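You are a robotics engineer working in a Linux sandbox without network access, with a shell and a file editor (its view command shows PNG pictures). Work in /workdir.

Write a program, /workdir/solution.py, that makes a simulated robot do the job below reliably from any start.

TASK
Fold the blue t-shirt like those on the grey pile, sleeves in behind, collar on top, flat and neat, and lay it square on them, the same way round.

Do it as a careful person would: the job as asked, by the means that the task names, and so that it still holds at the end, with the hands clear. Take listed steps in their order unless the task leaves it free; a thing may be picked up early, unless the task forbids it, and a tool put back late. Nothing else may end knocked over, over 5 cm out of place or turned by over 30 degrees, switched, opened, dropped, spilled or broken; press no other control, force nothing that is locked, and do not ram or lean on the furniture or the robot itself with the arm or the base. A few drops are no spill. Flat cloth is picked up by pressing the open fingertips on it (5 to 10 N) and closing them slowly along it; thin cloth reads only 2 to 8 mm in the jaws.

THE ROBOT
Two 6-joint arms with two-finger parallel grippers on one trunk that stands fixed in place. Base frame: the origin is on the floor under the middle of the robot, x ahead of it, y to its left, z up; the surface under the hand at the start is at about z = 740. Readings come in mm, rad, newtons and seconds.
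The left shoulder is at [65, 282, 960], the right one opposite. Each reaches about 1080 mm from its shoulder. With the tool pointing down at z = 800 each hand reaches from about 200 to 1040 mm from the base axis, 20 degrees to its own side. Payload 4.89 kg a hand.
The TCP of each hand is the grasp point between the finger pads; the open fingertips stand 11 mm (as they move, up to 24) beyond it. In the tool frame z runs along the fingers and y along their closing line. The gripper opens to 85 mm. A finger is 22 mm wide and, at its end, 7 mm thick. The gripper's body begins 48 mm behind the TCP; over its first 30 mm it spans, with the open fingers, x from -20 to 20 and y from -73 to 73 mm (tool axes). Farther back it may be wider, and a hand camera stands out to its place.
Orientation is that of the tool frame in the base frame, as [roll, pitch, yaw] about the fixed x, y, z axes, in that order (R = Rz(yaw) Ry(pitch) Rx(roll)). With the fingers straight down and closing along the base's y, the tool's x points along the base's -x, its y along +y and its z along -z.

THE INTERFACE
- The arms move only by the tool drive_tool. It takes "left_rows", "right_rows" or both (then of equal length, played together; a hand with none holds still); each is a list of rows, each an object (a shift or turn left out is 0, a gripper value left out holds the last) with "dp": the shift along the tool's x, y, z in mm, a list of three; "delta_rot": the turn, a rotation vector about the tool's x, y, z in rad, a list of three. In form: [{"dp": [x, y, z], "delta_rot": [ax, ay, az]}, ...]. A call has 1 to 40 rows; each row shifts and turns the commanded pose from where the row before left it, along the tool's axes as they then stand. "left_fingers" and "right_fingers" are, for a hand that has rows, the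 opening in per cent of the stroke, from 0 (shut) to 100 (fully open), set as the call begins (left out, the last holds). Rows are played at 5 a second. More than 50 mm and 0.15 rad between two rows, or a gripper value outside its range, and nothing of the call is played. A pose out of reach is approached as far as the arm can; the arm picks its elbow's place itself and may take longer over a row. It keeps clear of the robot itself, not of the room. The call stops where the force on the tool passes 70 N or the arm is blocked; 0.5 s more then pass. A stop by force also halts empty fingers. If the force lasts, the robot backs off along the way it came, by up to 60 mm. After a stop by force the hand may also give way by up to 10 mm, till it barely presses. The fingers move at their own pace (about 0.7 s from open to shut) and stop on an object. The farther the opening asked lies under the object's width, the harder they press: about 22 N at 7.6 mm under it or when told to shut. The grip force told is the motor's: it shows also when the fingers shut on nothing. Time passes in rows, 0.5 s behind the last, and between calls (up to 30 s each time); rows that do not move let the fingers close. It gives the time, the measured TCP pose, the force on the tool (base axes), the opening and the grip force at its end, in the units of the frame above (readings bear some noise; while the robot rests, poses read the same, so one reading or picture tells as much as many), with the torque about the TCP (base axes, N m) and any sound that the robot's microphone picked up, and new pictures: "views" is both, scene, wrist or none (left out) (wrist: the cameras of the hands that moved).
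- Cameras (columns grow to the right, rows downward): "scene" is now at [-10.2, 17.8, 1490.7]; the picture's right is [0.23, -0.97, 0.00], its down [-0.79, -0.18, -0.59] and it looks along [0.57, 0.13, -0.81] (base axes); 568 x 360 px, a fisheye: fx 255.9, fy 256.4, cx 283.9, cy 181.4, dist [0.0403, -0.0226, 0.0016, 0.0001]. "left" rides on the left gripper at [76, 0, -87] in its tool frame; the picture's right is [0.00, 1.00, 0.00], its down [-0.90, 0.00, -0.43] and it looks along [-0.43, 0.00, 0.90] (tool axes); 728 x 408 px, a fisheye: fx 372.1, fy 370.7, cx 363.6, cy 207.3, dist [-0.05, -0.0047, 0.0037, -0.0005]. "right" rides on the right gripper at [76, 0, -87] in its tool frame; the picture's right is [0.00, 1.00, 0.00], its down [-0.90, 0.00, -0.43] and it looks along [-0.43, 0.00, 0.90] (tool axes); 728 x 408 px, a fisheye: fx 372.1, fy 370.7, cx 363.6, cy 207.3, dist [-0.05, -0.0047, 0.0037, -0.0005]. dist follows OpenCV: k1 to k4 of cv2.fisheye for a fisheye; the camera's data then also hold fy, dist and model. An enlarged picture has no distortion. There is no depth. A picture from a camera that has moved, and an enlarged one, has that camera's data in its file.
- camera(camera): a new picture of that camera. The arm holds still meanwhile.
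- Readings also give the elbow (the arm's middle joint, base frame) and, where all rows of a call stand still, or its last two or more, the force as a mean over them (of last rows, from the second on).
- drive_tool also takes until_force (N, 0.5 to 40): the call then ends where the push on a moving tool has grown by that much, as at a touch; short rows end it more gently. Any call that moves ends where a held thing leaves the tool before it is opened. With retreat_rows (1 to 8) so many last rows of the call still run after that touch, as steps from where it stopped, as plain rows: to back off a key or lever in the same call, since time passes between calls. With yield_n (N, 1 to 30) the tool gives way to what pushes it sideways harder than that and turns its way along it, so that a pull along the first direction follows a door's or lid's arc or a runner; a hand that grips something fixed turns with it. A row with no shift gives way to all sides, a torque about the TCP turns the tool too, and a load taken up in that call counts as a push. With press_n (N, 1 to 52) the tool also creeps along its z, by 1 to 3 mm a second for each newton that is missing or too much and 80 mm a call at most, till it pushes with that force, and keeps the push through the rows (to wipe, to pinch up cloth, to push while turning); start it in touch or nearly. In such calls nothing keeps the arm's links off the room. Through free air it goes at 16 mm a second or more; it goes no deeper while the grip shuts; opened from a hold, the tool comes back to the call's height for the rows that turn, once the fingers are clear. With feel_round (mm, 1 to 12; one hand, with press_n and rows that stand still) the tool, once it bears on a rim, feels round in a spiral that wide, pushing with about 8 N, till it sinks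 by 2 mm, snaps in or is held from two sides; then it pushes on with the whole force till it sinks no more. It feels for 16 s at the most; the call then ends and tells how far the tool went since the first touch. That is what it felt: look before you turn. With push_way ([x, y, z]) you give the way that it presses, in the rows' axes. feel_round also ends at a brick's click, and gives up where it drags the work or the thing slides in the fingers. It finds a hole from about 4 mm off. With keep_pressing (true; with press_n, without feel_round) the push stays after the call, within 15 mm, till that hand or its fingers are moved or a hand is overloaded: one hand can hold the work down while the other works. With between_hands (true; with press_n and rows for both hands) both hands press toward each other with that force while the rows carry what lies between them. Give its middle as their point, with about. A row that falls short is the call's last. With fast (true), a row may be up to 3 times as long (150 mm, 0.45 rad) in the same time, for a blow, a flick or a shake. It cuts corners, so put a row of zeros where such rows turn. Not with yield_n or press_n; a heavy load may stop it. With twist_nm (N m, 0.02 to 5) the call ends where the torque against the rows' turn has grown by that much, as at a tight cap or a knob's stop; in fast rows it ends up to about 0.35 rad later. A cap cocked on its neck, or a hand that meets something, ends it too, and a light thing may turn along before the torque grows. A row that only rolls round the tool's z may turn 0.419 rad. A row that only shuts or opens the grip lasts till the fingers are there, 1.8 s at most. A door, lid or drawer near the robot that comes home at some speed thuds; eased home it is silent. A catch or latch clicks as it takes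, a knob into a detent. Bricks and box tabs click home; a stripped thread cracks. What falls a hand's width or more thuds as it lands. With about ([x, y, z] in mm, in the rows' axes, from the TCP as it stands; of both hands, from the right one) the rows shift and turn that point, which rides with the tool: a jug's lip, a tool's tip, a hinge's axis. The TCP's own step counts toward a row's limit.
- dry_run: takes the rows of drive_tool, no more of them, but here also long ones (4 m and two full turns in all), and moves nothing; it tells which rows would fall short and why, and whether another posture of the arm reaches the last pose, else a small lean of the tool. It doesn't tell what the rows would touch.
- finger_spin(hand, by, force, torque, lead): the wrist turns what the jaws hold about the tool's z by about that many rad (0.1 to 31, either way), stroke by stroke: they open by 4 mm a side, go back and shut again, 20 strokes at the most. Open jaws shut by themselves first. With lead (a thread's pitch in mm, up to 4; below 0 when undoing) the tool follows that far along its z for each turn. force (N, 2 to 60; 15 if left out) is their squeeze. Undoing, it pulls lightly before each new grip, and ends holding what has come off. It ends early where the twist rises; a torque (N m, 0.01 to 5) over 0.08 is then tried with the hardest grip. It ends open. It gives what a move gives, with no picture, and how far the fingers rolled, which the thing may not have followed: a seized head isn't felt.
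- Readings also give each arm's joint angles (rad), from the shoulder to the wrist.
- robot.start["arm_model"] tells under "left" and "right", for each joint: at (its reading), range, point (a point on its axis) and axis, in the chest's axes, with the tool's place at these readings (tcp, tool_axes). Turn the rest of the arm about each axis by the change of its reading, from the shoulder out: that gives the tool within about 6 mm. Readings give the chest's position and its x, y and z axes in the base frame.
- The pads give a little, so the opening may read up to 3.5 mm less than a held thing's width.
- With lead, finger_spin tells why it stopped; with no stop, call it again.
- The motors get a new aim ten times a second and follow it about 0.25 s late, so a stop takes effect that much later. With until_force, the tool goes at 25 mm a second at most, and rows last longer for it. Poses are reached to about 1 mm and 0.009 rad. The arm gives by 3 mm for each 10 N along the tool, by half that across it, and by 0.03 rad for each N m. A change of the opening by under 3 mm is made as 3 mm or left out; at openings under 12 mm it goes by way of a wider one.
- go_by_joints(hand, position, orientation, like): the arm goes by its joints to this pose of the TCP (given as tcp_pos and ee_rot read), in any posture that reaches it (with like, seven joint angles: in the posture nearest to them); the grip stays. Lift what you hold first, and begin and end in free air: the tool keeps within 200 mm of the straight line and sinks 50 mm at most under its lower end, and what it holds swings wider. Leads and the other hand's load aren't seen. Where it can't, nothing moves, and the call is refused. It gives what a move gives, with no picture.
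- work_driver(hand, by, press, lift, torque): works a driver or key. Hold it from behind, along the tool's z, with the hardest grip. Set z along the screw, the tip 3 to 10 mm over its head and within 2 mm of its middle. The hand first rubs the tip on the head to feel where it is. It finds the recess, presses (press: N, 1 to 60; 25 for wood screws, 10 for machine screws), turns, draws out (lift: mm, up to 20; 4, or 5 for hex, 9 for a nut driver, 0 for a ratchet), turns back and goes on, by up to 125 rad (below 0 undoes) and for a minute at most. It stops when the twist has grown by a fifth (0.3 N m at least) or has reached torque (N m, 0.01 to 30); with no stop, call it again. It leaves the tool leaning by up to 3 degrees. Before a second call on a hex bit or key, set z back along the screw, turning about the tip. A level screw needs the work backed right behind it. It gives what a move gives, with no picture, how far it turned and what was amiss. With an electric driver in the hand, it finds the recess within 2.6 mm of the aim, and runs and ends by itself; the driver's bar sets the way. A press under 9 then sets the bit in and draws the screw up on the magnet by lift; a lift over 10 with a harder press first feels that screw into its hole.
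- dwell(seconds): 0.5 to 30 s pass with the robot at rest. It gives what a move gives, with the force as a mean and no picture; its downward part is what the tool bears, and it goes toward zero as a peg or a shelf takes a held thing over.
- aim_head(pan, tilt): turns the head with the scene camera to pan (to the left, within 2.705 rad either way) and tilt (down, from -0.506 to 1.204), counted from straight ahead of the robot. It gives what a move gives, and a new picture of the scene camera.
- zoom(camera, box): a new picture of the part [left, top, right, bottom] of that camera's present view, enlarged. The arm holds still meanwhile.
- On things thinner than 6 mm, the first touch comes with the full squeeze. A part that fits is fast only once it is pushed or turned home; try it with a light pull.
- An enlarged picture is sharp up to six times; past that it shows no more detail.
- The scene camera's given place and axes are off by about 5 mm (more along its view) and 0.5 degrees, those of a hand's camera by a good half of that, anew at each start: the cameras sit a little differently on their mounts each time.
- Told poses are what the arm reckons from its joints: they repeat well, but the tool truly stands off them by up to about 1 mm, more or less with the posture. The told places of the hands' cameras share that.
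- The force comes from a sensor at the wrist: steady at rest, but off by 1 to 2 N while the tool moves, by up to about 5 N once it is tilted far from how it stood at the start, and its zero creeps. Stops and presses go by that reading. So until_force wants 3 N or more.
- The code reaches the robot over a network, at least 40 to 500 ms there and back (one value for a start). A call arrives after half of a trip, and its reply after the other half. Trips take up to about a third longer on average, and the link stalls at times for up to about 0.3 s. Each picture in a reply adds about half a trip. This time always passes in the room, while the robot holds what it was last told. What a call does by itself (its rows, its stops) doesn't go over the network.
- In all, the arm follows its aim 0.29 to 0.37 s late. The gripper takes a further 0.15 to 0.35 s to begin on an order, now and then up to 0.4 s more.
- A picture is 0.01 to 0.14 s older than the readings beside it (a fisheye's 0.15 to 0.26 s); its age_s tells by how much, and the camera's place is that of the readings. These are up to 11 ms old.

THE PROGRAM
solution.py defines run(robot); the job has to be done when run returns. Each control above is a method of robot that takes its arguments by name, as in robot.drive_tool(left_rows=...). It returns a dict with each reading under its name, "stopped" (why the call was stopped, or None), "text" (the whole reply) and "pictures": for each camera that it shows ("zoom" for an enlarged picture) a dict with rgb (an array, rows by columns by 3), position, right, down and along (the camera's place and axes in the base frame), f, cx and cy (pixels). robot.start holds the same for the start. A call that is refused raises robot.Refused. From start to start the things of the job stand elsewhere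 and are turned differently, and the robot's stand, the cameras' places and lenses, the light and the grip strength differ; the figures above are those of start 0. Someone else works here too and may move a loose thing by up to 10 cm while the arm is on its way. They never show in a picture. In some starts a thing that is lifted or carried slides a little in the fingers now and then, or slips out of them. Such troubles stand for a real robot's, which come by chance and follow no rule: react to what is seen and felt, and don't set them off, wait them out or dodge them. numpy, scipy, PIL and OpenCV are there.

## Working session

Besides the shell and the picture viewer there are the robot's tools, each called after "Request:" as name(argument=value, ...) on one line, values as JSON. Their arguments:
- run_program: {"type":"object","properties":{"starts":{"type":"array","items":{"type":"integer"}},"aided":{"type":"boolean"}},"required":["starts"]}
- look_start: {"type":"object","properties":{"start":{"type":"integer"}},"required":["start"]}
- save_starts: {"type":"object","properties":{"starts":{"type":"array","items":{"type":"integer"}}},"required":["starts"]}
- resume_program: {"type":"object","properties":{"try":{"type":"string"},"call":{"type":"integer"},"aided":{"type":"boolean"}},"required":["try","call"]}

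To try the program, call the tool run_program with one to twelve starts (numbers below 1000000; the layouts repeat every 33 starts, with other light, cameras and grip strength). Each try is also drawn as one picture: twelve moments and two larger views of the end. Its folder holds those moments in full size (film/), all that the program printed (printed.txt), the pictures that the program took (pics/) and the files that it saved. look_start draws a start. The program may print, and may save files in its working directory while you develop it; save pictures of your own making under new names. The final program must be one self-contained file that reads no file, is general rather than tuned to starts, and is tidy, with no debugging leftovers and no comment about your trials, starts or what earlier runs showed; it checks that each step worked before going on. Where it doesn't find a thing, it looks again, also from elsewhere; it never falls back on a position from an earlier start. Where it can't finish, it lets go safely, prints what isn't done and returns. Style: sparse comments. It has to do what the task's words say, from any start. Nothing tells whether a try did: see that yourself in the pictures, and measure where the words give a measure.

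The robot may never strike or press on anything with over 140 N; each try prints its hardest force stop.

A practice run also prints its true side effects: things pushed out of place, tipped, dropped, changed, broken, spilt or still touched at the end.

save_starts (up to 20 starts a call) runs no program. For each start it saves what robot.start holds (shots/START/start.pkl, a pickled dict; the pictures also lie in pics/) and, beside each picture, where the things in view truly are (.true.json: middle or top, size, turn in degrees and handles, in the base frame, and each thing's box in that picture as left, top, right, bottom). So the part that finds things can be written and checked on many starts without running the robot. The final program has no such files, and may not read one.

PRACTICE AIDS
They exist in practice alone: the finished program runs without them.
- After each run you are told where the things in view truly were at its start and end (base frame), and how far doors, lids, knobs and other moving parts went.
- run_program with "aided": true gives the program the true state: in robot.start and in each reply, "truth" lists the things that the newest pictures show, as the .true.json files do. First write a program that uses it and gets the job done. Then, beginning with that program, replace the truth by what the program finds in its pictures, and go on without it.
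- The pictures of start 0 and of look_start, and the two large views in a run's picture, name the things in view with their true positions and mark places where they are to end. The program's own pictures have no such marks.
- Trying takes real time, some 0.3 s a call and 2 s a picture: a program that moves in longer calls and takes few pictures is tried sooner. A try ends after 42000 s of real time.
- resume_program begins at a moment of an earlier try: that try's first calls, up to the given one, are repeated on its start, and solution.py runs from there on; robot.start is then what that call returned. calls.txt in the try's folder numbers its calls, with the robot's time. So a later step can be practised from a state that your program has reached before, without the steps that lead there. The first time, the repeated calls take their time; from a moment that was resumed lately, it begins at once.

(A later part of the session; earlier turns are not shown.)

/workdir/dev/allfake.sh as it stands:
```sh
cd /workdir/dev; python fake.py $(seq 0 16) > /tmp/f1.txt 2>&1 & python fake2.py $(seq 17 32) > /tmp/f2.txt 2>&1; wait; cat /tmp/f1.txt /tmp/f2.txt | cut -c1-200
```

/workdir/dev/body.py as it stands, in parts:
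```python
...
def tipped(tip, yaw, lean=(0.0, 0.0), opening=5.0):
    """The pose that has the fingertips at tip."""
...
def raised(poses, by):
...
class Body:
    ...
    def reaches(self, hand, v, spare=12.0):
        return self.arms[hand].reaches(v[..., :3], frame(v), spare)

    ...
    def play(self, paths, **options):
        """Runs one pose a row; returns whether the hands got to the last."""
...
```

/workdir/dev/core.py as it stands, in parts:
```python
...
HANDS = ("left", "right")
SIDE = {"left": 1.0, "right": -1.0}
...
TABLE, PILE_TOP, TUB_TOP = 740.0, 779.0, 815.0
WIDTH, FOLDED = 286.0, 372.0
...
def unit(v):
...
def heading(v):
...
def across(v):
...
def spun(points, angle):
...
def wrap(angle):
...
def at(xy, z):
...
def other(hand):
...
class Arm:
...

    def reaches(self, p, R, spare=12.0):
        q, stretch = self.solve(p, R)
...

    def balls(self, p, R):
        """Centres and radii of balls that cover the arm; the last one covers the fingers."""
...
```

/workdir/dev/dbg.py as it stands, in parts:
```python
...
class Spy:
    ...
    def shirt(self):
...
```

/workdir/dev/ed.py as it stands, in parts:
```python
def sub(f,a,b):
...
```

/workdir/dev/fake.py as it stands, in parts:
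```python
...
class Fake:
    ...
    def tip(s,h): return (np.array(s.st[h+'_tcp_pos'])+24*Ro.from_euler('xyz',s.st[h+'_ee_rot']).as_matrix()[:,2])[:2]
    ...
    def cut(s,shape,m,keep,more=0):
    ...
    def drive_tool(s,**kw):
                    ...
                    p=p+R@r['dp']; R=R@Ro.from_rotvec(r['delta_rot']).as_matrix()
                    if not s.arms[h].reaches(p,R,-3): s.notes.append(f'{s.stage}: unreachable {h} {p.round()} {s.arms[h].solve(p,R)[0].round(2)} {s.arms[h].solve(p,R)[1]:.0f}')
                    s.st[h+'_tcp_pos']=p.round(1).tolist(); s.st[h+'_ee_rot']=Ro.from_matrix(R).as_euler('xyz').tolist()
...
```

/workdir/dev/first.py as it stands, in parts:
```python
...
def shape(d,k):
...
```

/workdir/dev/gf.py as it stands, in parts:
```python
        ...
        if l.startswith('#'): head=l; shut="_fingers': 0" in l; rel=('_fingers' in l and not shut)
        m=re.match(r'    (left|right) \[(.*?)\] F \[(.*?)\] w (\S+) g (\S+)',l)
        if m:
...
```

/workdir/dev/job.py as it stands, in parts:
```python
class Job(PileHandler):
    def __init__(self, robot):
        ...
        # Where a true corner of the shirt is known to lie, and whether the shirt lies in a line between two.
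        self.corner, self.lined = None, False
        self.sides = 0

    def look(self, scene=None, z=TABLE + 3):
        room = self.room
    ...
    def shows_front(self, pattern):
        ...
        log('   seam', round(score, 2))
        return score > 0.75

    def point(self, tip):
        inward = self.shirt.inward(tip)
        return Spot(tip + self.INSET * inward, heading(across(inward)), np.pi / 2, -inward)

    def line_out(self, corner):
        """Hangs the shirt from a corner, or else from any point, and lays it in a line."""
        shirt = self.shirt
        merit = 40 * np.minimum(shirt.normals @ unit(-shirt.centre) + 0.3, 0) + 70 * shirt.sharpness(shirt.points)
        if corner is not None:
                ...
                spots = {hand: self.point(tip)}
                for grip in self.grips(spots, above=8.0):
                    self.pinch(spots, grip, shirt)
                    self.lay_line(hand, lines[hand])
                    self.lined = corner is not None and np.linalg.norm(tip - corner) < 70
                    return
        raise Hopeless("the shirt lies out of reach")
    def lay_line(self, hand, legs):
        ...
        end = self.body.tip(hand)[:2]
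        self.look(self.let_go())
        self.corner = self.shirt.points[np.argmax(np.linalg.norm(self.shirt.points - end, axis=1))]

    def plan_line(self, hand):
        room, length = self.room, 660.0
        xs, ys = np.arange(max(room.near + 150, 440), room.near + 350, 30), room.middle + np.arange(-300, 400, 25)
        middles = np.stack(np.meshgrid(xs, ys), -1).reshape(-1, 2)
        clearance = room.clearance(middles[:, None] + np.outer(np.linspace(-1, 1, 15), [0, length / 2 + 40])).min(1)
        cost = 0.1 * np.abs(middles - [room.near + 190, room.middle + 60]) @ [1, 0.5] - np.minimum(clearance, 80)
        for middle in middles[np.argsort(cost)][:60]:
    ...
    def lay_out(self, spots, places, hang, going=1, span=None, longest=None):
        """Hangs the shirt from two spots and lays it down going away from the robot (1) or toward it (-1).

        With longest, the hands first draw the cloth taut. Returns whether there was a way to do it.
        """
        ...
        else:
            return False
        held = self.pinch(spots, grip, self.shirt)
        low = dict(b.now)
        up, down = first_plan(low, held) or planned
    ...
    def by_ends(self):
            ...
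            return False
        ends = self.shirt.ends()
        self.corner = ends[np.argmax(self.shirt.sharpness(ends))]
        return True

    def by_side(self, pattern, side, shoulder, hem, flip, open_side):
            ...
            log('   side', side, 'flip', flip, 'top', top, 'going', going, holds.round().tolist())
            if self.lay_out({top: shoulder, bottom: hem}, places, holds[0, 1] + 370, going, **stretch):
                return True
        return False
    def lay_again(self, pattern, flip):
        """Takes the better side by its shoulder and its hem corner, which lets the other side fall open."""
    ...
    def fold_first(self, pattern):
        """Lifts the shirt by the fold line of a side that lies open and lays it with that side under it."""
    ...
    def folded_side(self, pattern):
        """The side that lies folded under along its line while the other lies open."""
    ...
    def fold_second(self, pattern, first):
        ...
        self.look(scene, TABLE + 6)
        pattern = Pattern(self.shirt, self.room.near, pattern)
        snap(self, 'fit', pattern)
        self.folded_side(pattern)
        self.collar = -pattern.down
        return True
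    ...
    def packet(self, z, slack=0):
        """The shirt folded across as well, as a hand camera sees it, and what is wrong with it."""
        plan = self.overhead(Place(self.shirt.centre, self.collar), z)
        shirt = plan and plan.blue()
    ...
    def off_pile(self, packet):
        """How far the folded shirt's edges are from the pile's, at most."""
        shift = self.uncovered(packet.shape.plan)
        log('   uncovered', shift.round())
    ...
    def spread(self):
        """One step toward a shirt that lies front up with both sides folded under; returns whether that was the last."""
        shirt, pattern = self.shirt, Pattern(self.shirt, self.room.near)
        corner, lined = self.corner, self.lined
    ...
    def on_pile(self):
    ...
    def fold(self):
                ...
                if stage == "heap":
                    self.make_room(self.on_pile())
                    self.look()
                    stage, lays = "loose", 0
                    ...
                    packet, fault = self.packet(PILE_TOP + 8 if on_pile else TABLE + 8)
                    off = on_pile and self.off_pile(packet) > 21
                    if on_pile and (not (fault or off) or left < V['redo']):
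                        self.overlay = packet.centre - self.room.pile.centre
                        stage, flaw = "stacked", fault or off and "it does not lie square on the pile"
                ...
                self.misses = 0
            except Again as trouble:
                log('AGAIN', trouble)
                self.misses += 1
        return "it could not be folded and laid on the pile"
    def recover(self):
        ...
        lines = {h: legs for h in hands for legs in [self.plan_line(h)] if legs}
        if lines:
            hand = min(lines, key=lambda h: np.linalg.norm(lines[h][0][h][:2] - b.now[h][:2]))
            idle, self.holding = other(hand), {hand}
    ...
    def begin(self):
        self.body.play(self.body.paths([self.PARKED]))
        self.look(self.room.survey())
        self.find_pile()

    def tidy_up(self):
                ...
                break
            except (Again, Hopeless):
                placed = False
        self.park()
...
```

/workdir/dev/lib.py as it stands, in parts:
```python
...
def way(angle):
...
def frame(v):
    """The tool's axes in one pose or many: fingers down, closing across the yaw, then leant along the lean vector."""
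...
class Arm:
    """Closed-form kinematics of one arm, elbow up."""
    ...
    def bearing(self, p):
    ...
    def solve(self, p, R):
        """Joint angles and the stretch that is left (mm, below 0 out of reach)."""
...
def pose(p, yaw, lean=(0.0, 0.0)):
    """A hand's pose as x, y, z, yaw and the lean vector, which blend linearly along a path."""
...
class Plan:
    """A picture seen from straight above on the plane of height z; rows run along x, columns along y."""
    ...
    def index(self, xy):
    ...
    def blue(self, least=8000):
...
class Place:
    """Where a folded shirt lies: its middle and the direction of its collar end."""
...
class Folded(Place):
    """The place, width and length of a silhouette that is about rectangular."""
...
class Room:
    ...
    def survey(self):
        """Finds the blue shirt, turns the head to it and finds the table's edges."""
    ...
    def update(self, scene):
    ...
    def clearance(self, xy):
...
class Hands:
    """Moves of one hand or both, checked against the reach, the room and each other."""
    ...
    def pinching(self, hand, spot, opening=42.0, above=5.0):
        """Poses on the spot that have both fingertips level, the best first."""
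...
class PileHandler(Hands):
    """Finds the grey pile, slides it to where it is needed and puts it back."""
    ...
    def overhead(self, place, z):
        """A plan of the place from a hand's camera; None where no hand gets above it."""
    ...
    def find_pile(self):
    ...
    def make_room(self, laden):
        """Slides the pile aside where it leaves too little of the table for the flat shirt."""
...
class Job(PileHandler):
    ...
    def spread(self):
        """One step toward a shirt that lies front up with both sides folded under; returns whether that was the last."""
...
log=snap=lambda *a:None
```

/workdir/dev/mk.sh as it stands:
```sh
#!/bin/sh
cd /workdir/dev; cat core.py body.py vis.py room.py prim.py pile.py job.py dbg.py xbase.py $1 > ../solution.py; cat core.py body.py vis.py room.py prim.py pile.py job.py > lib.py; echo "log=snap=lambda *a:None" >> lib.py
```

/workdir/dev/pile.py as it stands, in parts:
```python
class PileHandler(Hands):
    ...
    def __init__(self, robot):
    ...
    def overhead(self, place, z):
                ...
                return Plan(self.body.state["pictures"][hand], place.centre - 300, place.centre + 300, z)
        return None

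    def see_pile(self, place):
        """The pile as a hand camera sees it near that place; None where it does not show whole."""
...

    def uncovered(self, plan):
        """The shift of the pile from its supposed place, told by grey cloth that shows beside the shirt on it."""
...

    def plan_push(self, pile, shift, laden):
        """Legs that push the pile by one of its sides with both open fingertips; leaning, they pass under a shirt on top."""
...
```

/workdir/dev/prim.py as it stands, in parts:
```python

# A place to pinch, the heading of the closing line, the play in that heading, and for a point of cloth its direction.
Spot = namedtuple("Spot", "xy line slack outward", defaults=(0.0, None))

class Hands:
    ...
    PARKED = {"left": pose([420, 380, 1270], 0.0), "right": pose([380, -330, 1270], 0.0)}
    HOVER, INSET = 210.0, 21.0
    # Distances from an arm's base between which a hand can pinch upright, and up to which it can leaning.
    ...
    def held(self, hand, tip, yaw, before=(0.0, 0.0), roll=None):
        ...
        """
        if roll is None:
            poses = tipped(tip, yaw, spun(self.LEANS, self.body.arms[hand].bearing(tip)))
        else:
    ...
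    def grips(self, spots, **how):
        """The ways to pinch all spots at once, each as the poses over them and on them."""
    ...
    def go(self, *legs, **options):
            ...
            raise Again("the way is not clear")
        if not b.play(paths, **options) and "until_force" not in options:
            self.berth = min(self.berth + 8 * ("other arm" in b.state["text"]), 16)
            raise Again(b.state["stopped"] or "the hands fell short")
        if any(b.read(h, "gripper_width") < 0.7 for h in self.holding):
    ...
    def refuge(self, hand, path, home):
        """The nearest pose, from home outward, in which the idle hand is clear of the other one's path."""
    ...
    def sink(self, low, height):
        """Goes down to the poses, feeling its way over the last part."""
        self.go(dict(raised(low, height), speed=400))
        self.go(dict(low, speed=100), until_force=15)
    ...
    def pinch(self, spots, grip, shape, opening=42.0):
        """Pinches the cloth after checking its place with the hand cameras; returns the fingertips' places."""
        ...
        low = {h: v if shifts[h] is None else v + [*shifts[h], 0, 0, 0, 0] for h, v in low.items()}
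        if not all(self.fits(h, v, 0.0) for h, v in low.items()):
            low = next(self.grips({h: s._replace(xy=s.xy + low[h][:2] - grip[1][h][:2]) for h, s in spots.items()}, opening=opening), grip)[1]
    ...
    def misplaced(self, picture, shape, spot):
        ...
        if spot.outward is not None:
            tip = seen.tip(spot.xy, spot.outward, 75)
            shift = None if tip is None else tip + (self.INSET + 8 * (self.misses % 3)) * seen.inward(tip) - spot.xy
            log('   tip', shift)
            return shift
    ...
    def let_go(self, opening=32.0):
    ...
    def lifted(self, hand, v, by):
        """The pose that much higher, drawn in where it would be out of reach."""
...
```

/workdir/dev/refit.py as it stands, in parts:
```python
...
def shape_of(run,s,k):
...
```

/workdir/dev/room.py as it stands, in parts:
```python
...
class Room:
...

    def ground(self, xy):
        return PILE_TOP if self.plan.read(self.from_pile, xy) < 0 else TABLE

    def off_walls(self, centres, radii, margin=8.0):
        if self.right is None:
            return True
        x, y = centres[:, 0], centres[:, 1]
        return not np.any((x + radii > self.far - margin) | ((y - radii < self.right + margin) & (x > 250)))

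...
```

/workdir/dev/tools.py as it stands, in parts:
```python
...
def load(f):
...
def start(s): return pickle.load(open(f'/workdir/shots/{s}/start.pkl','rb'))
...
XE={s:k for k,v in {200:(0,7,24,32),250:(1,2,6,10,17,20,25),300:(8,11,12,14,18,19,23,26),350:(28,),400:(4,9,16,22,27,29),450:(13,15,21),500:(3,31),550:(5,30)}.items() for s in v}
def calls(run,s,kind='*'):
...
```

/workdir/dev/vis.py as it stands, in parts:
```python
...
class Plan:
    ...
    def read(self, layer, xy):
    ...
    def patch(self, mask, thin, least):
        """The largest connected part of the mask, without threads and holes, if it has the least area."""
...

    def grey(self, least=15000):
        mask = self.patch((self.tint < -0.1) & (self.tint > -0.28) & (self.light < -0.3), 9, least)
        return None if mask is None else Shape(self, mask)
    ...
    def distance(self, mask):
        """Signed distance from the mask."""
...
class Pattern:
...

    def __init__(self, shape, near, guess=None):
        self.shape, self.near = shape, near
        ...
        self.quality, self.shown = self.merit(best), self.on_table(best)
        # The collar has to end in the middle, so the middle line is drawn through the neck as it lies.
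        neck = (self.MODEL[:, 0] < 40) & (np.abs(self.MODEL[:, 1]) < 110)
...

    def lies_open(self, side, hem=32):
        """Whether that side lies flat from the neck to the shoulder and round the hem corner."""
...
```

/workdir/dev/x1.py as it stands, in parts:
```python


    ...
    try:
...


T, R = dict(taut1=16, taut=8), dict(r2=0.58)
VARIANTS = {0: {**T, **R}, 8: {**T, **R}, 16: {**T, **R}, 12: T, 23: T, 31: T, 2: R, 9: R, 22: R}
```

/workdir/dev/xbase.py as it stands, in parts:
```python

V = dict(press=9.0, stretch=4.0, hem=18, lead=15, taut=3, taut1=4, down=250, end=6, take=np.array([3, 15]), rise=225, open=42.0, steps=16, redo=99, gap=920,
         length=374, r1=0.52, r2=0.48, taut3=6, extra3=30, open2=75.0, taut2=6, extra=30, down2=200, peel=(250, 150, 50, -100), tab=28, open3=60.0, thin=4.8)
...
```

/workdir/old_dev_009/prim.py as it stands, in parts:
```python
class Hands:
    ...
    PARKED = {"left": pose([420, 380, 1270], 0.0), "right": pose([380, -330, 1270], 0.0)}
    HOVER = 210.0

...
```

```bash
cd /workdir/dev && python - <<'E'
import lib as S
from tools import *
st=start(0)
for h in S.HANDS:
    a=S.Arm(h,st); print(h,np.array(st['arm_model'][h]['range']).round(2).tolist())
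    for yaw in (-2.5,-1,0.5,2.5):
        for lean in ((0,0),(0.7,0.5)):
            v=S.pose([600,0,900],yaw,lean); print('  ',round(yaw-a.bearing(v[:3]),2),a.solve(v[:3],S.frame(v))[0][5].round(2),end=' |')
    print()
E
grep -B3 -A1 "^#153 " ../runs/026_start30/log.txt | cut -c1-150; python - <<'E'
import pickle
c=pickle.load(open('/workdir/runs/026_start30/c153_drive_tool.pkl','rb'))['state']; print(c['left_joint angles'],c['left_ee_rot'])
c=pickle.load(open('/workdir/runs/026_start1/c079_drive_tool.pkl','rb'))['state']; print(c['right_joint angles'],c['right_ee_rot'])
E
```

```text
left [[-2.97, 2.97], [-1.66, 1.95], [0.0, 0.0], [0.03, 2.86], [-1.15, 4.76], [-2.97, 2.97], [-3.05, 3.05]]
   -2.04 -2.04 |   -2.04 -1.89 |   -0.54 -0.54 |   -0.54 -0.39 |   0.96 0.96 |   0.96 1.11 |   2.96 2.96 |   2.96 3.11 |
right [[-2.97, 2.97], [-1.66, 1.95], [0.0, 0.0], [0.03, 2.86], [-1.15, 4.76], [-2.97, 2.97], [-3.05, 3.05]]
   -2.96 2.96 |   -2.96 2.98 |   -1.46 1.46 |   -1.46 1.48 |   0.04 -0.04 |   0.04 -0.02 |   2.04 -2.04 |   2.04 -2.02 |
    T [[623, 328, 742], [765, 315, 743], [635, 287, 754], [667, 263, 745]] neck [700, 366, 742] open 0.28 top 781.0
#152 zoom {'camera': 'scene', 'box': [209, 128, 335, 211]} real 1/7993 clock None
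SNAP 15 look error [ 8.  -1.1]
#153 drive_tool {'left_rows': 11, 'views': 'wrist', 'left_fingers': 100, 'fast': True} real 3/7996 clock 452.8
    left [757.2, 204.9, 1189.4] F [-0.6, -0.1, -0.5] w 85.1 g 0.0
[0.161, 0.637, 0.0, 0.6, 1.234, 1.71, 3.063] [-3.004, 0.014, -0.239]
[0.079, -0.714, 0.0, 2.04, 1.656, 1.318, 3.058] [-2.916, -0.349, 0.164]
```

```bash
cd /workdir/dev && python - <<'E'
import lib as S
from tools import *
from scipy.spatial.transform import Rotation as Ro
st=start(31); a=S.Arm('left',st)
for n,c in calls('026',31,'drive_tool'):
    if n in (87,120):
        s=c['state']; R=Ro.from_euler('xyz',s['left_ee_rot']).as_matrix(); print(n,s['left_tcp_pos'],np.round(s['left_joint angles'],2),a.solve(np.array(s['left_tcp_pos']),R), R[:,2])
        for p in ([928.9,125.1,847.7],[930.1,125.4,837.8],[942.1,110.1,869.6],[930,125,770]): print('   ',p,a.solve(np.array(p),R)[1].round())
E
grep -A3 -E "^#(87|88|120|121) " ../runs/026_start31/log.txt | grep -E "left|tip" | cut -c1-120
```

```text
87 [912.2, 114.6, 975.5] [0.2  1.05 0.   0.46 1.66 1.57 1.62] (array([0.2 , 1.05, 0.46, 1.66, 1.57, 1.62]), np.float64(21.49419263777213)) [ 0.15 -0.03 -0.99]
    [928.9, 125.1, 847.7] 38.0
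    [930.1, 125.4, 837.8] 38.0
    [942.1, 110.1, 869.6] 17.0
    [930, 125, 770] 44.0
120 [923.4, 106.5, 974.1] [ 0.13  1.09  0.    0.39  1.61  1.3  -1.23] (array([ 0.13,  1.09,  0.39,  1.61,  1.3 , -1.23]), np.float64(15.849937641101974)) [ 0.09 -0.28 -0.96]
    [928.9, 125.1, 847.7] 43.0
    [930.1, 125.4, 837.8] 43.0
    [942.1, 110.1, 869.6] 23.0
    [930, 125, 770] 48.0
#87 drive_tool {'left_rows': 7, 'views': 'wrist', 'left_fingers': 49.41, 'fast': True} real 3/5562 clock 218.7
    left [912.2, 114.6, 975.5] F [0.1, -0.4, -0.3] w 42.2 g 0.1
   tip [17.67 11.97]
#88 drive_tool {'left_rows': 2, 'fast': True} real 1/5563 clock 220.0
    left [928.9, 125.1, 847.7] F [-0.4, -0.9, 0.8] w 42.2 g 0.0
#89 drive_tool {'left_rows': 4, 'until_force': 15} real 1/5564 clock 221.4
#120 drive_tool {'left_rows': 7, 'views': 'wrist', 'left_fingers': 49.41, 'fast': True} real 3/6681 clock 301.9
    left [923.4, 106.5, 974.1] F [0.2, 0.6, -0.2] w 41.4 g 0.1
   tip [18.73  7.04]
#121 drive_tool {'left_rows': 2, 'fast': True} real 1/6682 clock 303.7
    left [942.1, 110.1, 869.6] F [-0.4, 0.2, 0.2] w 41.4 g 0.0
    ! left hand out of reach, approached as far as the arm can: row 2 (row 2: joint 3 at its end (1 is at the shoulder);
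```

```bash
cd /workdir/dev && python - <<'E'
from ed import *
# wrist branch
cut('core.py',"    def reaches(self, p, R, spare=12.0):","    def balls(self, p, R):",'''    def reaches(self, v, spare=12.0):
        q, stretch = self.solve(v[..., :3], frame(v))
        inside = np.all((q > self.range[:, 0]) & (q < self.range[:, 1]), axis=-1)
        unwound = np.abs(self.side * v[..., 3] + q[..., 0] - q[..., 5]) < np.pi
        return inside & unwound & (stretch > spare) & (np.abs(np.sin(q[..., 4])) > 0.25)

''')
sub('body.py',"self.arms[hand].reaches(v[..., :3], frame(v), spare)","self.arms[hand].reaches(v, spare)")
# fingers over things
sub('room.py',"""    def ground(self, xy):
        return PILE_TOP if self.plan.read(self.from_pile, xy) < 0 else TABLE
""","""    def ground(self, xy):
        return PILE_TOP if self.plan.read(self.from_pile, xy) < 0 else TABLE

    def lowest(self, xy):
        \"\"\"How low shut fingertips can go there without meeting anything.\"\"\"
        layers = (self.from_other, TUB_TOP), (self.from_pile, PILE_TOP)
        return next((top + 10 for layer, top in layers if self.plan.read(layer, xy) < 20), TABLE)
""")
sub('prim.py',"""        if roll is None:
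            poses = tipped(tip, yaw, spun""","""        tip = at(tip, max(tip[2], self.room.lowest(tip[:2])))
        if roll is None:
            poses = tipped(tip, yaw, spun""")
sub('prim.py',"self.go(dict(raised(low, height), speed=400))","self.go(dict({h: self.lifted(h, v, height) for h, v in low.items()}, speed=400))")
sub('prim.py',"""        if not b.play(paths, **options) and "until_force" not in options:
            self.berth = min(self.berth + 8 * ("other arm" in b.state["text"]), 16)
""","""        arrived = b.play(paths, **options)
        self.berth = min(self.berth + 8 * ("other arm" in b.state["text"] and not arrived), 16)
        if not arrived and "until_force" not in options:
""")
sub('prim.py',"if not all(self.fits(h, v, 0.0) for h, v in low.items()):","if not all(self.fits(h, v, 3.0) for h, v in low.items()):")
# uncovered
cut('pile.py',"    def uncovered(","    def plan_push(",'''    def uncovered(self, shirt):
        """The shift of the pile from its supposed place, told by grey cloth that shows beside the shirt on it."""
        pile, plan = self.room.pile, shirt.plan
        beside = plan.distance(shirt.mask)
        grey = plan.grey(2500, (beside < 60) & (plan.xy[..., 0] > self.room.near + 10))
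        if grey is None or beside[grey.mask].min() > 6:
            return np.zeros(2)
        beyond = lambda d, half: max(d.max() - half, 0) + min(d.min() + half, 0)
        return pile.at(*map(beyond, pile.own(grey.inside), (WIDTH / 2, FOLDED / 2))) - pile.centre

''')
sub('vis.py',"""    def grey(self, least=15000):
        mask = self.patch((self.tint < -0.1) & (self.tint > -0.28) & (self.light < -0.3), 9, least)""","""    def grey(self, least=15000, where=True):
        mask = self.patch(where & (self.tint < -0.1) & (self.tint > -0.28) & (self.light < -0.3), 9, least)""")
s=open('job.py').read().replace("self.uncovered(packet.shape.plan)","self.uncovered(packet.shape)"); open('job.py','w').write(s)
# pattern prior
cut('vis.py',"    def __init__(self, shape, near, guess=None):","        # The collar has to end",'''    def __init__(self, shape, near, expected=None):
        """Where the shirt has just been laid, expected gives the neck's place and the heading of the hem from it."""
        self.shape, self.near = shape, near
        angles = np.radians(np.arange(0, 360, 3))
        found = [votes(self.MODEL[::2], self.NORMALS[::2], self.WEIGHTS[::2], shape, a) for a in angles]
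        counts = np.array([f[0] for f in found])
        peaks = np.flatnonzero(counts == ndimage.maximum_filter1d(counts, 5, mode="wrap"))
        guesses = [(found[k][1], angles[k]) for k in peaks[np.argsort(-counts[peaks])][:8]]
        fits = [settle(self.MODEL, self.NORMALS, shape, *guess) for guess in guesses + [expected] * bool(expected)]
        likely = lambda fit: bool(expected) and np.linalg.norm(fit[0] - expected[0]) < 90 and abs(wrap(fit[1] - expected[1])) < 0.4
        self.origin, self.angle, self.gaps = best = max(fits, key=lambda fit: self.merit(fit) + 0.15 * likely(fit))
        self.quality, self.shown = self.merit(best), self.on_table(best)
''')
sub('vis.py',"""    def lies_open(""","""    def corner(self):
        \"\"\"A corner of the hem or of a sleeve that shows in the silhouette, if there is one.\"\"\"
        for xy in np.vstack([HALF[[9, 6]], HALF[[9, 6]] * [1, -1]]):
            if self.share(xy[0] + np.array([-60, 60]), xy[1] + np.array([-60, 60]), 16) > 0.75:
                return self.at(*xy)
        return None

    def lies_open(""")
sub('job.py',"""        self.corner, self.lined = None, False
        self.sides = 0

""","""        self.corner, self.lined = None, False
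        self.expected, self.sides = None, 0

""")
sub('job.py',"return score > 0.75","return score > 0.95")
sub('job.py',"""                for grip in self.grips(spots, above=8.0):
                    self.pinch(spots, grip, shirt)
""","""                for grip in self.grips(spots, above=8.0):
                    if self.refuge(hand, [grip[1][hand]], self.PARKED[other(hand)]) is None:
                        break
                    self.pinch(spots, grip, shirt)
""")
sub('job.py',"np.arange(max(room.near + 150, 440), room.near + 350, 30)","np.arange(max(room.near + 150, 440), room.near + 380, 30)")
sub('job.py',"[room.near + 190, room.middle + 60]) @ [1, 0.5]","[min(room.near + 270, 740), room.middle + 60]) @ [2, 0.5]")
sub('job.py',"With longest, the hands first draw the cloth taut. Returns whether there was a way to do it.","With longest, the hands first draw the cloth taut. Returns where they let go, or None if there was no way to do it.")
sub('job.py',"""        else:
            return False
        held = self.pinch(spots, grip, self.shirt)""","""        else:
            return None
        held = self.pinch(spots, grip, self.shirt)""")
sub('job.py',"""        self.look(self.let_go())
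        return True

    def by_ends""","""        ends = {h: b.tip(h)[:2] for h in HANDS}
        self.look(self.let_go())
        return ends

    def by_ends""")
sub('job.py',"""        ends = self.shirt.ends()
        self.corner = ends[np.argmax(self.shirt.sharpness(ends))]
""","""        # What hung lowest is a true corner too, and less twisted than those that were held.
        (a, b), points = self.shirt.ends(), self.shirt.points
        depths = np.minimum(np.abs((points - a) @ across(unit(b - a))), 300)
        self.corner = points[np.argmax(depths + 450 * self.shirt.sharpness(points))]
""")
sub('job.py',"""            if self.lay_out({top: shoulder, bottom: hem}, places, holds[0, 1] + 370, going, **stretch):
""","""            ends = self.lay_out({top: shoulder, bottom: hem}, places, holds[0, 1] + 370, going, **stretch)
            if ends:
                down = unit(ends[bottom] - ends[top])
                self.expected = ends[top] - spun([holds[0, 0], going * SIDE[top] * holds[0, 1]], heading(down)), heading(down)
""")
sub('job.py',"""        pattern = Pattern(self.shirt, self.room.near, pattern)
        snap(self, 'fit', pattern)
        self.folded_side(pattern)
""","""        snap(self, 'fit', pattern)
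""")
cut('job.py',"        shirt, pattern = self.shirt, Pattern(","        self.sides = 0\n        try:",'''        shirt, pattern = self.shirt, Pattern(self.shirt, self.room.near, self.expected)
        corner, lined = self.corner, self.lined
        log('   expected', self.expected, pattern.origin, pattern.angle)
        self.corner, self.lined, self.expected = None, False, None
        snap(self, 'fit', pattern)
        log('   merit', round(pattern.quality, 2), 'area', round(shirt.area / 1000))
        if pattern.quality > 0.28 and shirt.area > 140e3 and self.sides < 7 and self.misses < 3:
            self.sides += 1
            front, first = self.shows_front(pattern), self.folded_side(pattern)
            if front and first and abs(pattern.down[1]) > 0.9 and self.fold_second(pattern, first):
                return True
            if (front and self.fold_first(pattern)) or self.lay_again(pattern, not front) or self.lay_again(pattern, front):
                return False
            corner = pattern.corner() if corner is None else corner
''')
sub('xbase.py',"taut=3, taut1=4","taut=8, taut1=16"); sub('xbase.py',"r2=0.48","r2=0.58")
for f in ('fake.py','fake2.py'):
    sub(f,"if not s.arms[h].reaches(p,R,-3):","q,sp=s.arms[h].solve(p,R); q0=s.arms[h].solve(np.array(s.st[h+'_tcp_pos']),Ro.from_euler('xyz',s.st[h+'_ee_rot']).as_matrix())[0]\n                    if sp<-3 or np.any(q<s.arms[h].range[:,0]-.03) or np.any(q>s.arms[h].range[:,1]+.03) or np.abs(q-q0).max()>2:")
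sub('x1.py',"T, R = dict(taut1=16, taut=8), dict(r2=0.58)\n","")
cut('x1.py',"VARIANTS = {0",None,"VARIANTS = {}\n")
E
sh mk.sh x1.py; python fake.py 3 8| cut -c1-300; grep expected /tmp/fake/log.txt | grep -v None
```

```text
3 500 .llfffsp.Pp. END None snaps 14 pile home True [-6. -3.] clock 251.9 cpu 16 0 
8 300 .llfffsp.Pp. END None snaps 14 pile home True [ 0. -3.] clock 227.6 cpu 10 0 
   expected (array([ 690.23, -200.06]), 1.5544104769548721) [ 680.14 -223.03] 1.4145648997226845
   expected (array([ 795.77, -212.2 ]), 1.5439388673499843) [ 794.16 -207.66] 1.566558792183026
   expected (array([603.27, 388.97]), -1.61716197046644) [597.67 407.55] -1.5355580499484862
   expected (array([599.56, 399.79]), -1.5439043180039531) [601.11 395.41] -1.5722683651278144
```

```bash
cd /workdir/dev && cat > prior.py <<'E'
import sys,ast; from refit import *
for d in sorted(glob.glob('/workdir/runs/026_start*')):
    s=d.split('start')[1]; side=None; out=[]
    for l in open(d+'/log.txt'):
        if l.startswith('   side'): w=l.split(); side=(w[5],float(w[7]),np.array(ast.literal_eval(l[l.index('[['):]))); ends=None
        elif l.startswith('   lay') and side: ends=dict(zip(S.HANDS,[np.array(x.split(),float) for x in re.findall(r'\[(.*?)\]',l)]))
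        elif l.startswith('AGAIN'): side=None
        elif l.startswith('SNAP') and 'look' in l and side:
            top,going,holds=side; side=None
            if ends is None: continue
            k=l.split()[1]; down=S.unit(ends[S.other(top)]-ends[top]); e=(ends[top]-S.spun([holds[0,0],going*S.SIDE[top]*holds[0,1]],S.heading(down)),S.heading(down))
            sh,near,t,v=shape_of('026',s,k); n=np.array(t['neck'][:2]); p0,p1=S.Pattern(sh,near),S.Pattern(sh,near,e)
            out.append(f"{k}:{np.linalg.norm(e[0]+24*down-n):.0f}/{np.linalg.norm(p0.at(24,0)-n):.0f}/{np.linalg.norm(p1.at(24,0)-n):.0f}"+('c' if p1.corner() is not None else ''))
    print(s,*out)
E
python prior.py; sh allfake.sh | awk '{ if ($0 !~ /END None.*home True.* 0 $/ || $(NF-1)>25) print }'
```

```text
0 7:46/9/9 14:44/6/6 15:25/2/2 16:27/10/11c 17:9/14/14c
1 6:26/5/6c 7:14/6/6c 12:93/556/556c
12 13:35/10/10 14:30/6/6 15:15/3/3c
16 6:37/11/11 10:17/11/11c 11:29/11/13c 12:8/10/10c
19 14:24/5/5c 15:6/5/5c 16:25/3/3c
2 6:27/4/4 7:38/6/6c 8:29/13/13c 9:5/4/4c
22 6:17/6/5 7:18/5/5c 8:17/7/7c
23 6:28/3/3 7:22/3/3 8:19/12/12c
30 11:31/9/9c 12:5/10/10 13:23/7/7c
31
8 6:129/9/9 7:26/151/5c 8:162/18/144 9:22/15/15c 10:33/10/10c 11:22/10/10c
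9 6:14/5/4c 7:20/274/13c 8:91/229/229c 14:31/5/5c 15:18/9/9
30 550 .llfffsp.Pp. END None snaps 14 pile home True [-6. -3.] clock 254.2 cpu 68 0 
```

```bash
cd /workdir/dev && cat > unc2.py <<'E'
import sys,re; from tools import *; import lib as S
for s in (8,16,23,2,22):
    d=f'/workdir/runs/026_start{s}'
    for k in re.findall(r'top at call (\d+)',open(d+'/log.txt').read())[1:]:
        c=pickle.load(open(f'{d}/c{int(k):03d}_drive_tool.pkl','rb')); pic=list(c['pictures'].values())[0]
        p=max([t for t in c['truth'] if 'folded' in t['name']],key=lambda t:t['centre'][2]); m=np.array(p['centre'][:2])
        J=type('J',(),{})(); J.room=type('R',(),{})(); J.room.near=XE[s]; J.room.pile=S.Place(m,S.way(np.radians(p['yaw']+90)))
        print(s,k,S.PileHandler.uncovered(J,S.Plan(pic,m-300,m+300,787.).blue()).round(),end=' | ')
E
python unc2.py; echo; cat > replan.py <<'E'
"""replan.py run:start:k : what spread() would plan from that snapshot"""
import sys; A=sys.argv[1:]; sys.argv=['x']; sys.path.insert(0,'/workdir/dev')
from fake import *
class Stop(Exception): pass
def stop(self,spots,grip,*a): raise Stop({h:s.xy.round().tolist() for h,s in spots.items()})
for a in A:
    run,s,k=a.split(':'); d=f'/workdir/runs/{run}_start{s}'; v=pickle.load(open(f'{d}/v{int(k):02d}.pkl','rb'))
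    F=Fake(int(s)%33); F.truth=v['truth']; F.zoom=lambda **kw: dict(pictures={'zoom':v['zoom']}); J=S.Job(F); r=J.room; J.body.now=dict(J.PARKED)
    r.near=F.xe; r.far=F.xe+696; r.right=F.tc-795; r.middle=[t for t in json.load(open(f'/workdir/shots/{int(s)%33}/pics/000_scene.true.json'))['things']][0]['centre'][1]
    r.update(v['scene']); J.home=r.pile=S.Folded(r.grey,way(0)); r.update(v['scene']); c=np.array([t for t in v['truth'] if 'blue' in t['name']][0]['centre'][:2])
    J.shirt=S.Plan(v['zoom'],(r.near,c[1]-560),(r.near+720,c[1]+560),743.).blue(); S.Hands.pinch=stop; S.snap=lambda *a:None; S.log=print; t=time.time()
    try: J.spread()
    except Stop as e: print(a,'pinch',e,f'cpu {time.time()-t:.0f}')
E
python replan.py 026:30:5 026:16:6 026:0:7 026:12:5 2>&1 | grep -vE "widths|expected" | cut -c1-150
```

```text
8 157 [0. 0.] | 8 160 [0. 0.] | 16 162 [0. 0.] | 16 171 [-3.  8.] | 23 120 [0. 0.] | 23 129 [0. 0.] | 2 132 [0. 0.] | 2 141 [0. 1.] | 22 121 [0. 0.] | 22 160 [0. 0.] | 
   merit 0.57 area 216
   seam 0.37
   side 1 flip True top right going 1.0 [[81.0, 185.0], [668.0, 212.0]]
   side 1 flip True top right going 1.0 [[66.0, 150.0], [668.0, 212.0]]
   side 1 flip True top right going 1.0 [[102.0, 230.0], [668.0, 212.0]]
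   side 1 flip True top right going 1.0 [[47.0, 105.0], [668.0, 212.0]]
   side 1 flip False top right going -1.0 [[81.0, 185.0], [668.0, 212.0]]
   side 1 flip False top right going -1.0 [[66.0, 150.0], [668.0, 212.0]]
   side 1 flip False top right going -1.0 [[102.0, 230.0], [668.0, 212.0]]
   side 1 flip False top right going -1.0 [[47.0, 105.0], [668.0, 212.0]]
026:30:5 pinch {'left': [616.0, 432.0]} cpu 3
   merit 0.37 area 188
   seam 1.53
026:16:6 pinch {'left': [493.0, 109.0]} cpu 0
   merit 0.33 area 124
026:0:7 pinch {'left': [438.0, -151.0]} cpu 0
   merit 0.27 area 284
026:12:5 pinch {'left': [863.0, 410.0]} cpu 1
```

```bash
cd /workdir/dev && cat > /tmp/p.py <<'E'
import re
s=open('/workdir/dev/replan.py').read()
s=s.replace("for a in A:","""og=S.Job.lay_out
def lo(self,spots,*a,**k):
    print('      ',{h:(x.xy.round().tolist(),len(list(self.pinching(h,x,above=8.))),round(float(self.room.clearance(x.xy))),round(np.linalg.norm(x.xy-self.body.arms[h].base[:2]))) for h,x in spots.items()},len(list(S.islice(self.grips(spots,above=8.),3))))
    return og(self,spots,*a,**k)
S.Job.lay_out=lo
for a in A:""")
open('/tmp/replan2.py','w').write(s)
E
python /tmp/p.py; python /tmp/replan2.py 026:30:5 2>&1 | grep -vE "widths|expected" | cut -c1-150 | head -8
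```

```text
   merit 0.57 area 216
   seam 0.37
   side 1 flip True top right going 1.0 [[81.0, 185.0], [668.0, 212.0]]
       {'right': ([642.0, 252.0], 120, 396, 889), 'left': ([993.0, 651.0], 0, -12, 961)} 0
   side 1 flip True top right going 1.0 [[66.0, 150.0], [668.0, 212.0]]
       {'right': ([651.0, 215.0], 128, 357, 867), 'left': ([993.0, 651.0], 0, -12, 961)} 0
   side 1 flip True top right going 1.0 [[102.0, 230.0], [668.0, 212.0]]
       {'right': ([632.0, 300.0], 90, 401, 920), 'left': ([993.0, 651.0], 0, -12, 961)} 0
```

```bash
cd /workdir/dev && for r in 026 025; do for d in ../runs/${r}_start*; do s=${d##*start}; echo -n "$((s%33)): "; grep -m1 -A0 "   pile" $d/log.txt | awk '{printf "%s %s ",$3,$4}'; grep -m1 "lack" $d/log.txt | tr -s ' ' | tr '\n' ' '; grep -m1 "   lay 1 " $d/log.txt | awk '{print "cost",$3}'; done; done; grep -hE "START|lack|   pile|   lay 1 " /tmp/fake/log.txt | head -0
```

```text
0: 470.32 -468.56]  lack 137 goal [ 470. -469.] cost -16
1: 515.45 -897.68]  lack 120 goal [ 515. -898.] cost -14
12: 554.26 -385.76]  lack 208 goal [ 554. -474.] cost -10
16: 658.66 -385.74]  lack 236 goal [ 663. -462.] cost -7
19: 603.22 -387.4  lack 190 goal [ 603. -498.] cost -3
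2: 566.44 -281.08]  lack 235 goal [ 566. -436.] cost -7
22: 628.76 -297.18]  lack 175 goal [ 629. -392.] cost -14
23: 590.19 -327.18]  lack 194 goal [ 590. -422.] cost -5
30: 852.68 -225.35]  lack 213 goal [ 853. -298.] cost 162
31: 847.38 -651.91]  lack 260 goal [ 847. -712.] cost 171
8: 514.79 -420.36]  lack 143 goal [ 515. -463.] cost -16
9: 652.71 -299.4  lack 318 goal [ 653. -478.] cost -9
3: 762.89 -228.4  lack 78 goal [ 764. -267.] cost 44
7: 525.28 -407.6  lack 110 goal [ 529. -497.] cost -11
10: 474.17 -465.25]  lack 91 goal [ 471. -536.] cost -16
11: 609.38 -329.25]  lack 212 goal [ 575. -518.] cost -7
15: 698.77 -406.25]  lack 54 goal [ 699. -460.] cost -7
17: 573.07 -438.96]  lack 131 goal [ 568. -549.] cost -3
19: 608.06 -383.13]  lack 131 goal [ 613. -494.] cost -4
21: 751.16 -502.73]  lack 832 goal [ 757. -555.] cost 4
22: 630.72 -299.17]  lack 106 goal [ 633. -405.] cost -16
24: 409.95 -233.27]  lack 191 goal [ 401. -424.] cost -16
27: 703.04 -367.19]  lack 199 goal [ 662. -500.] cost -6
31: 841.53 -648.93]  lack 200 goal [ 805. -764.] cost 71
```

```bash
cd /workdir/dev && sh allfake.sh > /tmp/all.txt; cat /tmp/fake/log.txt /tmp/fake2/log.txt | awk '/START/{printf "\n%s:",$2; n=0; m=0} /lack/{printf " lack %s",$2} /push/{if(!n++ && !m) {sub(/lean.*/,""); printf " %s",$NF}} /   lay /{m++; printf " %s",$3}' | paste - - - | cut -c1-200
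```

```text
	0: lack 135 -16 -16 -16 22 22 17 -9 -9	1: lack 131 -12 -12 -14 -12 -12 -12 -7 -7
2: lack 252 -192.] -7 -7 -7 0 0 -2 -14 -14	3: lack 249 -189.] 19 19 17 34 34 33 -16 -16	4: lack 216 -156.] -10 -10 -10 -12 -12 -12 -16 -16
5: lack 125 -45.] 105 105 89 19 19 19 -16 -16	6: lack 108 -48.] -16 -16 -16 -2 -2 -2 -14 -14	7: lack 162 -102.] -16 -16 -16 62 62 56 -14 -14
8: lack 145 -85.] -16 -16 -16 -7 -7 -7 -16 -16	9: lack 309 -189.] -9 -9 -9 -16 -16 -16 -14 -14	10: lack 109 -49.] -16 -16 -16 -5 -5 -5 -14 -14
11: lack 272 -172.] -1 -1 -2 -2 -2 -2 -16 -16	12: lack 217 -117.] -9 -9 -9 -7 -7 -7 -16 -16	13: lack 179 -99.] 6 6 5 -16 -16 -16 -16 -16
14: lack 131 -51.] -10 -10 -12 -12 -12 -12 -14 -14	15: lack 166 -106.] -13 -13 -13 4 4 4 -16 -16	16: lack 237 -97.] -14 -14 -13 -11 -11 -12 -13 -13
17: lack 139 -59.] -7 -7 -7 0 0 0 -12 -12	18: lack 250 -170.] -9 -9 -9 -12 -12 -12 -14 -14	19: lack 192 -112.] -3 -3 -4 -2 -2 -2 -16 -16
20: lack 137 -57.] -7 -7 -9 -7 -7 -7 -16 -16	21: lack 96 0 0 0 -16 -16 -16 -16 -16	22: lack 279 -199.] -14 -14 -15 -16 -16 -16 -16 -16
23: lack 243 -183.] -5 -5 -6 -2 -2 -2 -16 -16	24: lack 239 -179.] -16 -16 -16 24 24 23 -14 -14	25: lack 225 -165.] -7 -7 -7 -7 -7 -7 -16 -16
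26: lack 286 -186.] -5 -5 -5 -11 -11 -12 -14 -14	27: lack 249 -129.] -2 -2 -4 -12 -12 -12 -14 -14	28: lack 129 -9 -9 -9 -10 -10 -12 -14 -15
29: lack 249 -109.] 0 0 -3 -16 -16 -16 -10 -10	30: lack 231 -131.] 101 101 93 48 48 48 -3 -3	31: lack 259 -79.] 129 129 111 95 95 94 4 3
32: lack 300 -180.] -14 -14 -14 30 30 26 -14 -14		
```

```bash
cd /workdir/dev && python - <<'E'
from ed import *
sub('prim.py','''# A place to pinch, the heading of the closing line, the play in that heading, and for a point of cloth its direction.
Spot = namedtuple("Spot", "xy line slack outward", defaults=(0.0, None))''','''# A place to pinch, the heading of the closing line, the play in that heading, and for a point of cloth the way to its tip.
Spot = namedtuple("Spot", "xy line slack outward", defaults=(0.0, None))''')
sub('prim.py',"""            tip = seen.tip(spot.xy, spot.outward, 75)
            shift = None if tip is None else tip + (self.INSET + 8 * (self.misses % 3)) * seen.inward(tip) - spot.xy
""","""            inset = np.linalg.norm(spot.outward)
            tip = seen.tip(spot.xy, unit(spot.outward), inset + 54)
            shift = None if tip is None else tip + (inset + 8 * (self.misses % 3)) * seen.inward(tip) - spot.xy
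""")
sub('prim.py',"HOVER, INSET = 210.0, 21.0","HOVER = 210.0")
cut('job.py',"    def point(self, tip):","    def line_out(",'''    def point(self, tip):
        """The spot nearest to a tip of the cloth where the fingers have level ground."""
        room, inward = self.room, self.shirt.inward(tip)
        xys = tip + np.outer(np.arange(21, 90, 8), inward)
        xy = xys[np.argmax(np.minimum(room.plan.read(room.from_other, xys), np.abs(room.plan.read(room.from_pile, xys))) > 24)]
        return Spot(xy, heading(across(inward)), np.pi / 2, tip - xy)

''')
sub('job.py',"plan = self.overhead(Place(self.shirt.centre, self.collar), z)","plan = self.misses < 3 and self.overhead(Place(self.shirt.centre, self.collar), z)")
sub('job.py',"""                    self.make_room(self.on_pile())
""","""                    if self.home is None:
                        self.find_pile()
                    if self.misses < 3:
                        self.make_room(self.on_pile())
""")
sub('job.py',"""        self.look(self.room.survey())
        self.find_pile()
""","""        self.look(self.room.survey())
""")
sub('job.py',"        if lines:\n            hand = min(","        if lines and self.misses < 4:\n            hand = min(")
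sub('job.py',"""                    off = on_pile and self.off_pile(packet) > 21
""","""                    off = on_pile and self.off_pile(packet) > 21
                    if on_pile and V['force'] and left >= 15: V['force'] = 0; fault = 'FORCED'
""")
sub('job.py',"""            except Again as trouble:
                log('AGAIN', trouble)
""","""            except (Again, ValueError, self.robot.Refused) as trouble:
                log('AGAIN', trouble, *([] if isinstance(trouble, Again) else ['CRASH', __import__('traceback').format_exc()]))
""")
sub('job.py',"            except (Again, Hopeless):\n                placed","            except (Again, Hopeless, ValueError, self.robot.Refused):\n                placed")
sub('xbase.py',"steps=16, redo=99,","steps=31, redo=11, force=1,")
E
sh mk.sh x1.py; python /tmp/replan2.py 026:30:5 2>&1 | grep -vE "widths|expected" | cut -c1-150 | head -8; sh allfake.sh > /tmp/all.txt; cut -c1-130 /tmp/all.txt; grep -h CRASH /tmp/fake*/log.txt | head
```

```text
   merit 0.57 area 216
   seam 0.37
   side 1 flip True top right going 1.0 [[81.0, 185.0], [668.0, 212.0]]
       {'right': ([642.0, 252.0], 122, 396, 889), 'left': ([985.0, 612.0], 24, 30, 945)} 3
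   lay 1.0 88 [1049.57  520.12] [987.43 -64.12] back 625 lean 0.0 0.0 0.0 0.0 0.0 0.2 0.4 0.4
026:30:5 pinch {'right': [642.0, 252.0], 'left': [985.0, 612.0]} cpu 0
0 200 llfffsp.Pp.llffllffllffllffllff END it could not be folded and laid on the pile snaps 33 pile home True [ 0. -3.] clock 612.
1 250 llfffsp.Pp.llfffffllffffff END it could not be folded and laid on the pile snaps 33 pile home True [ 0. -2.] clock 545.1 cpu
2 250 .llfffsp.Pp.llffffllfffffllff. END it could not be folded and laid on the pile snaps 33 pile home True [ 0. -0.] clock 597.4
3 500 .llfffsp.Pp.llffffffllflflflfl. END it could not be folded and laid on the pile snaps 33 pile home True [-8.  1.] clock 629.
4 400 .llfffsp.Pp.llffffffllffffff. END it could not be folded and laid on the pile snaps 33 pile home True [ 0. -1.] clock 585.8 
5 550 .llfffsp.Pp.llfffffllfffff. END it could not be folded and laid on the pile snaps 32 pile home True [-8.  0.] clock 584.8 cp
6 250 .llfffsp.Pp.llffffffllffffff. END it could not be folded and laid on the pile snaps 33 pile home True [ 0. -0.] clock 580.2 
7 200 .llfffsp.Pp.llffllffffllfffllf. END it could not be folded and laid on the pile snaps 33 pile home True [ 0. -0.] clock 603.
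8 300 .llfffsp.Pp.llffffffllffffff. END it could not be folded and laid on the pile snaps 33 pile home True [ 0. -0.] clock 580.9 
9 400 .llfffsp.Pp.llffffffllffffff. END it could not be folded and laid on the pile snaps 33 pile home True [-0. -0.] clock 588.4 
10 250 .llfffsp.Pp.llffffllffffllfff END it could not be folded and laid on the pile snaps 32 pile home True [ 0. -3.] clock 581.0
11 300 .llfffsp.Pp.llffffllfffllfffl. END it could not be folded and laid on the pile snaps 33 pile home True [ 0. -0.] clock 590.
12 300 .llfffsp.Pp.llffffffllffffff. END it could not be folded and laid on the pile snaps 33 pile home True [0. 0.] clock 578.7 c
13 450 .llfffsp.Pp.llffffffllffffff. END it could not be folded and laid on the pile snaps 33 pile home True [-8. -1.] clock 607.3
14 300 .llfffsp.Pp.llffffffllffffff. END it could not be folded and laid on the pile snaps 33 pile home True [0. 1.] clock 578.3 c
15 450 .llfffsp.Pp.llfffffllffffff. END it could not be folded and laid on the pile snaps 33 pile home True [ 0. -0.] clock 568.2 
16 400 .llfffsp.Pp.llffffffllffffff. END it could not be folded and laid on the pile snaps 33 pile home True [-0.  0.] clock 581.7
17 250 .llfffsp.Pp.llfflfffllfffffllff. END it could not be folded and laid on the pile snaps 33 pile home True [ 0. -0.] clock 61
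18 300 .llfffsp.Pp.llffffffllffffff. END it could not be folded and laid on the pile snaps 33 pile home True [ 0. -0.] clock 579.8
19 300 .llfffsp.Pp.llffffffllfffff. END it could not be folded and laid on the pile snaps 32 pile home True [ 0. -0.] clock 607.8 
20 250 .llfffsp.Pp.llfffllfffllfffll. END it could not be folded and laid on the pile snaps 33 pile home True [ 0. -0.] clock 587.
21 450 llfffsp.Pp.llffffffllffffff END it could not be folded and laid on the pile snaps 33 pile home True [-8. -3.] clock 582.1 c
22 400 .llfffsp.Pp.llffffffllffffff. END it could not be folded and laid on the pile snaps 33 pile home True [0. 0.] clock 586.4 c
23 300 .llfffsp.Pp.llffffffllffffllf. END it could not be folded and laid on the pile snaps 33 pile home True [0. 0.] clock 593.2 
24 200 .llfffsp.Pp.llffffffllffffff. END it could not be folded and laid on the pile snaps 33 pile home True [ 0. -1.] clock 580.4
25 250 .llfffsp.Pp.llffffffllffffff. END it could not be folded and laid on the pile snaps 33 pile home True [0. 0.] clock 628.5 c
26 300 .llfffsp.Pp.llffffffllffffff. END it could not be folded and laid on the pile snaps 33 pile home True [ 0. -0.] clock 581.4
27 400 .llfffsp.Pp.llffffffllffffff. END it could not be folded and laid on the pile snaps 33 pile home True [0. 1.] clock 603.3 c
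28 350 llfffsp.Pp.llffffffllffffff END it could not be folded and laid on the pile snaps 33 pile home True [ 0. -4.] clock 552.7 c
29 400 .llfffsp.Pp.llffffffllffffff. END it could not be folded and laid on the pile snaps 33 pile home True [0. 0.] clock 586.7 c
30 550 .llfffsp.Pp.llfffffffffll. END it could not be folded and laid on the pile snaps 33 pile home True [-7.  0.] clock 560.9 cp
31 500 .llfffsp.Pp.llfffffllfffff. END it could not be folded and laid on the pile snaps 32 pile home True [-7. -1.] clock 577.4 c
32 200 .llfffsp.Pp.llffllffllffllffllf. END it could not be folded and laid on the pile snaps 33 pile home True [0. 0.] clock 619.
```

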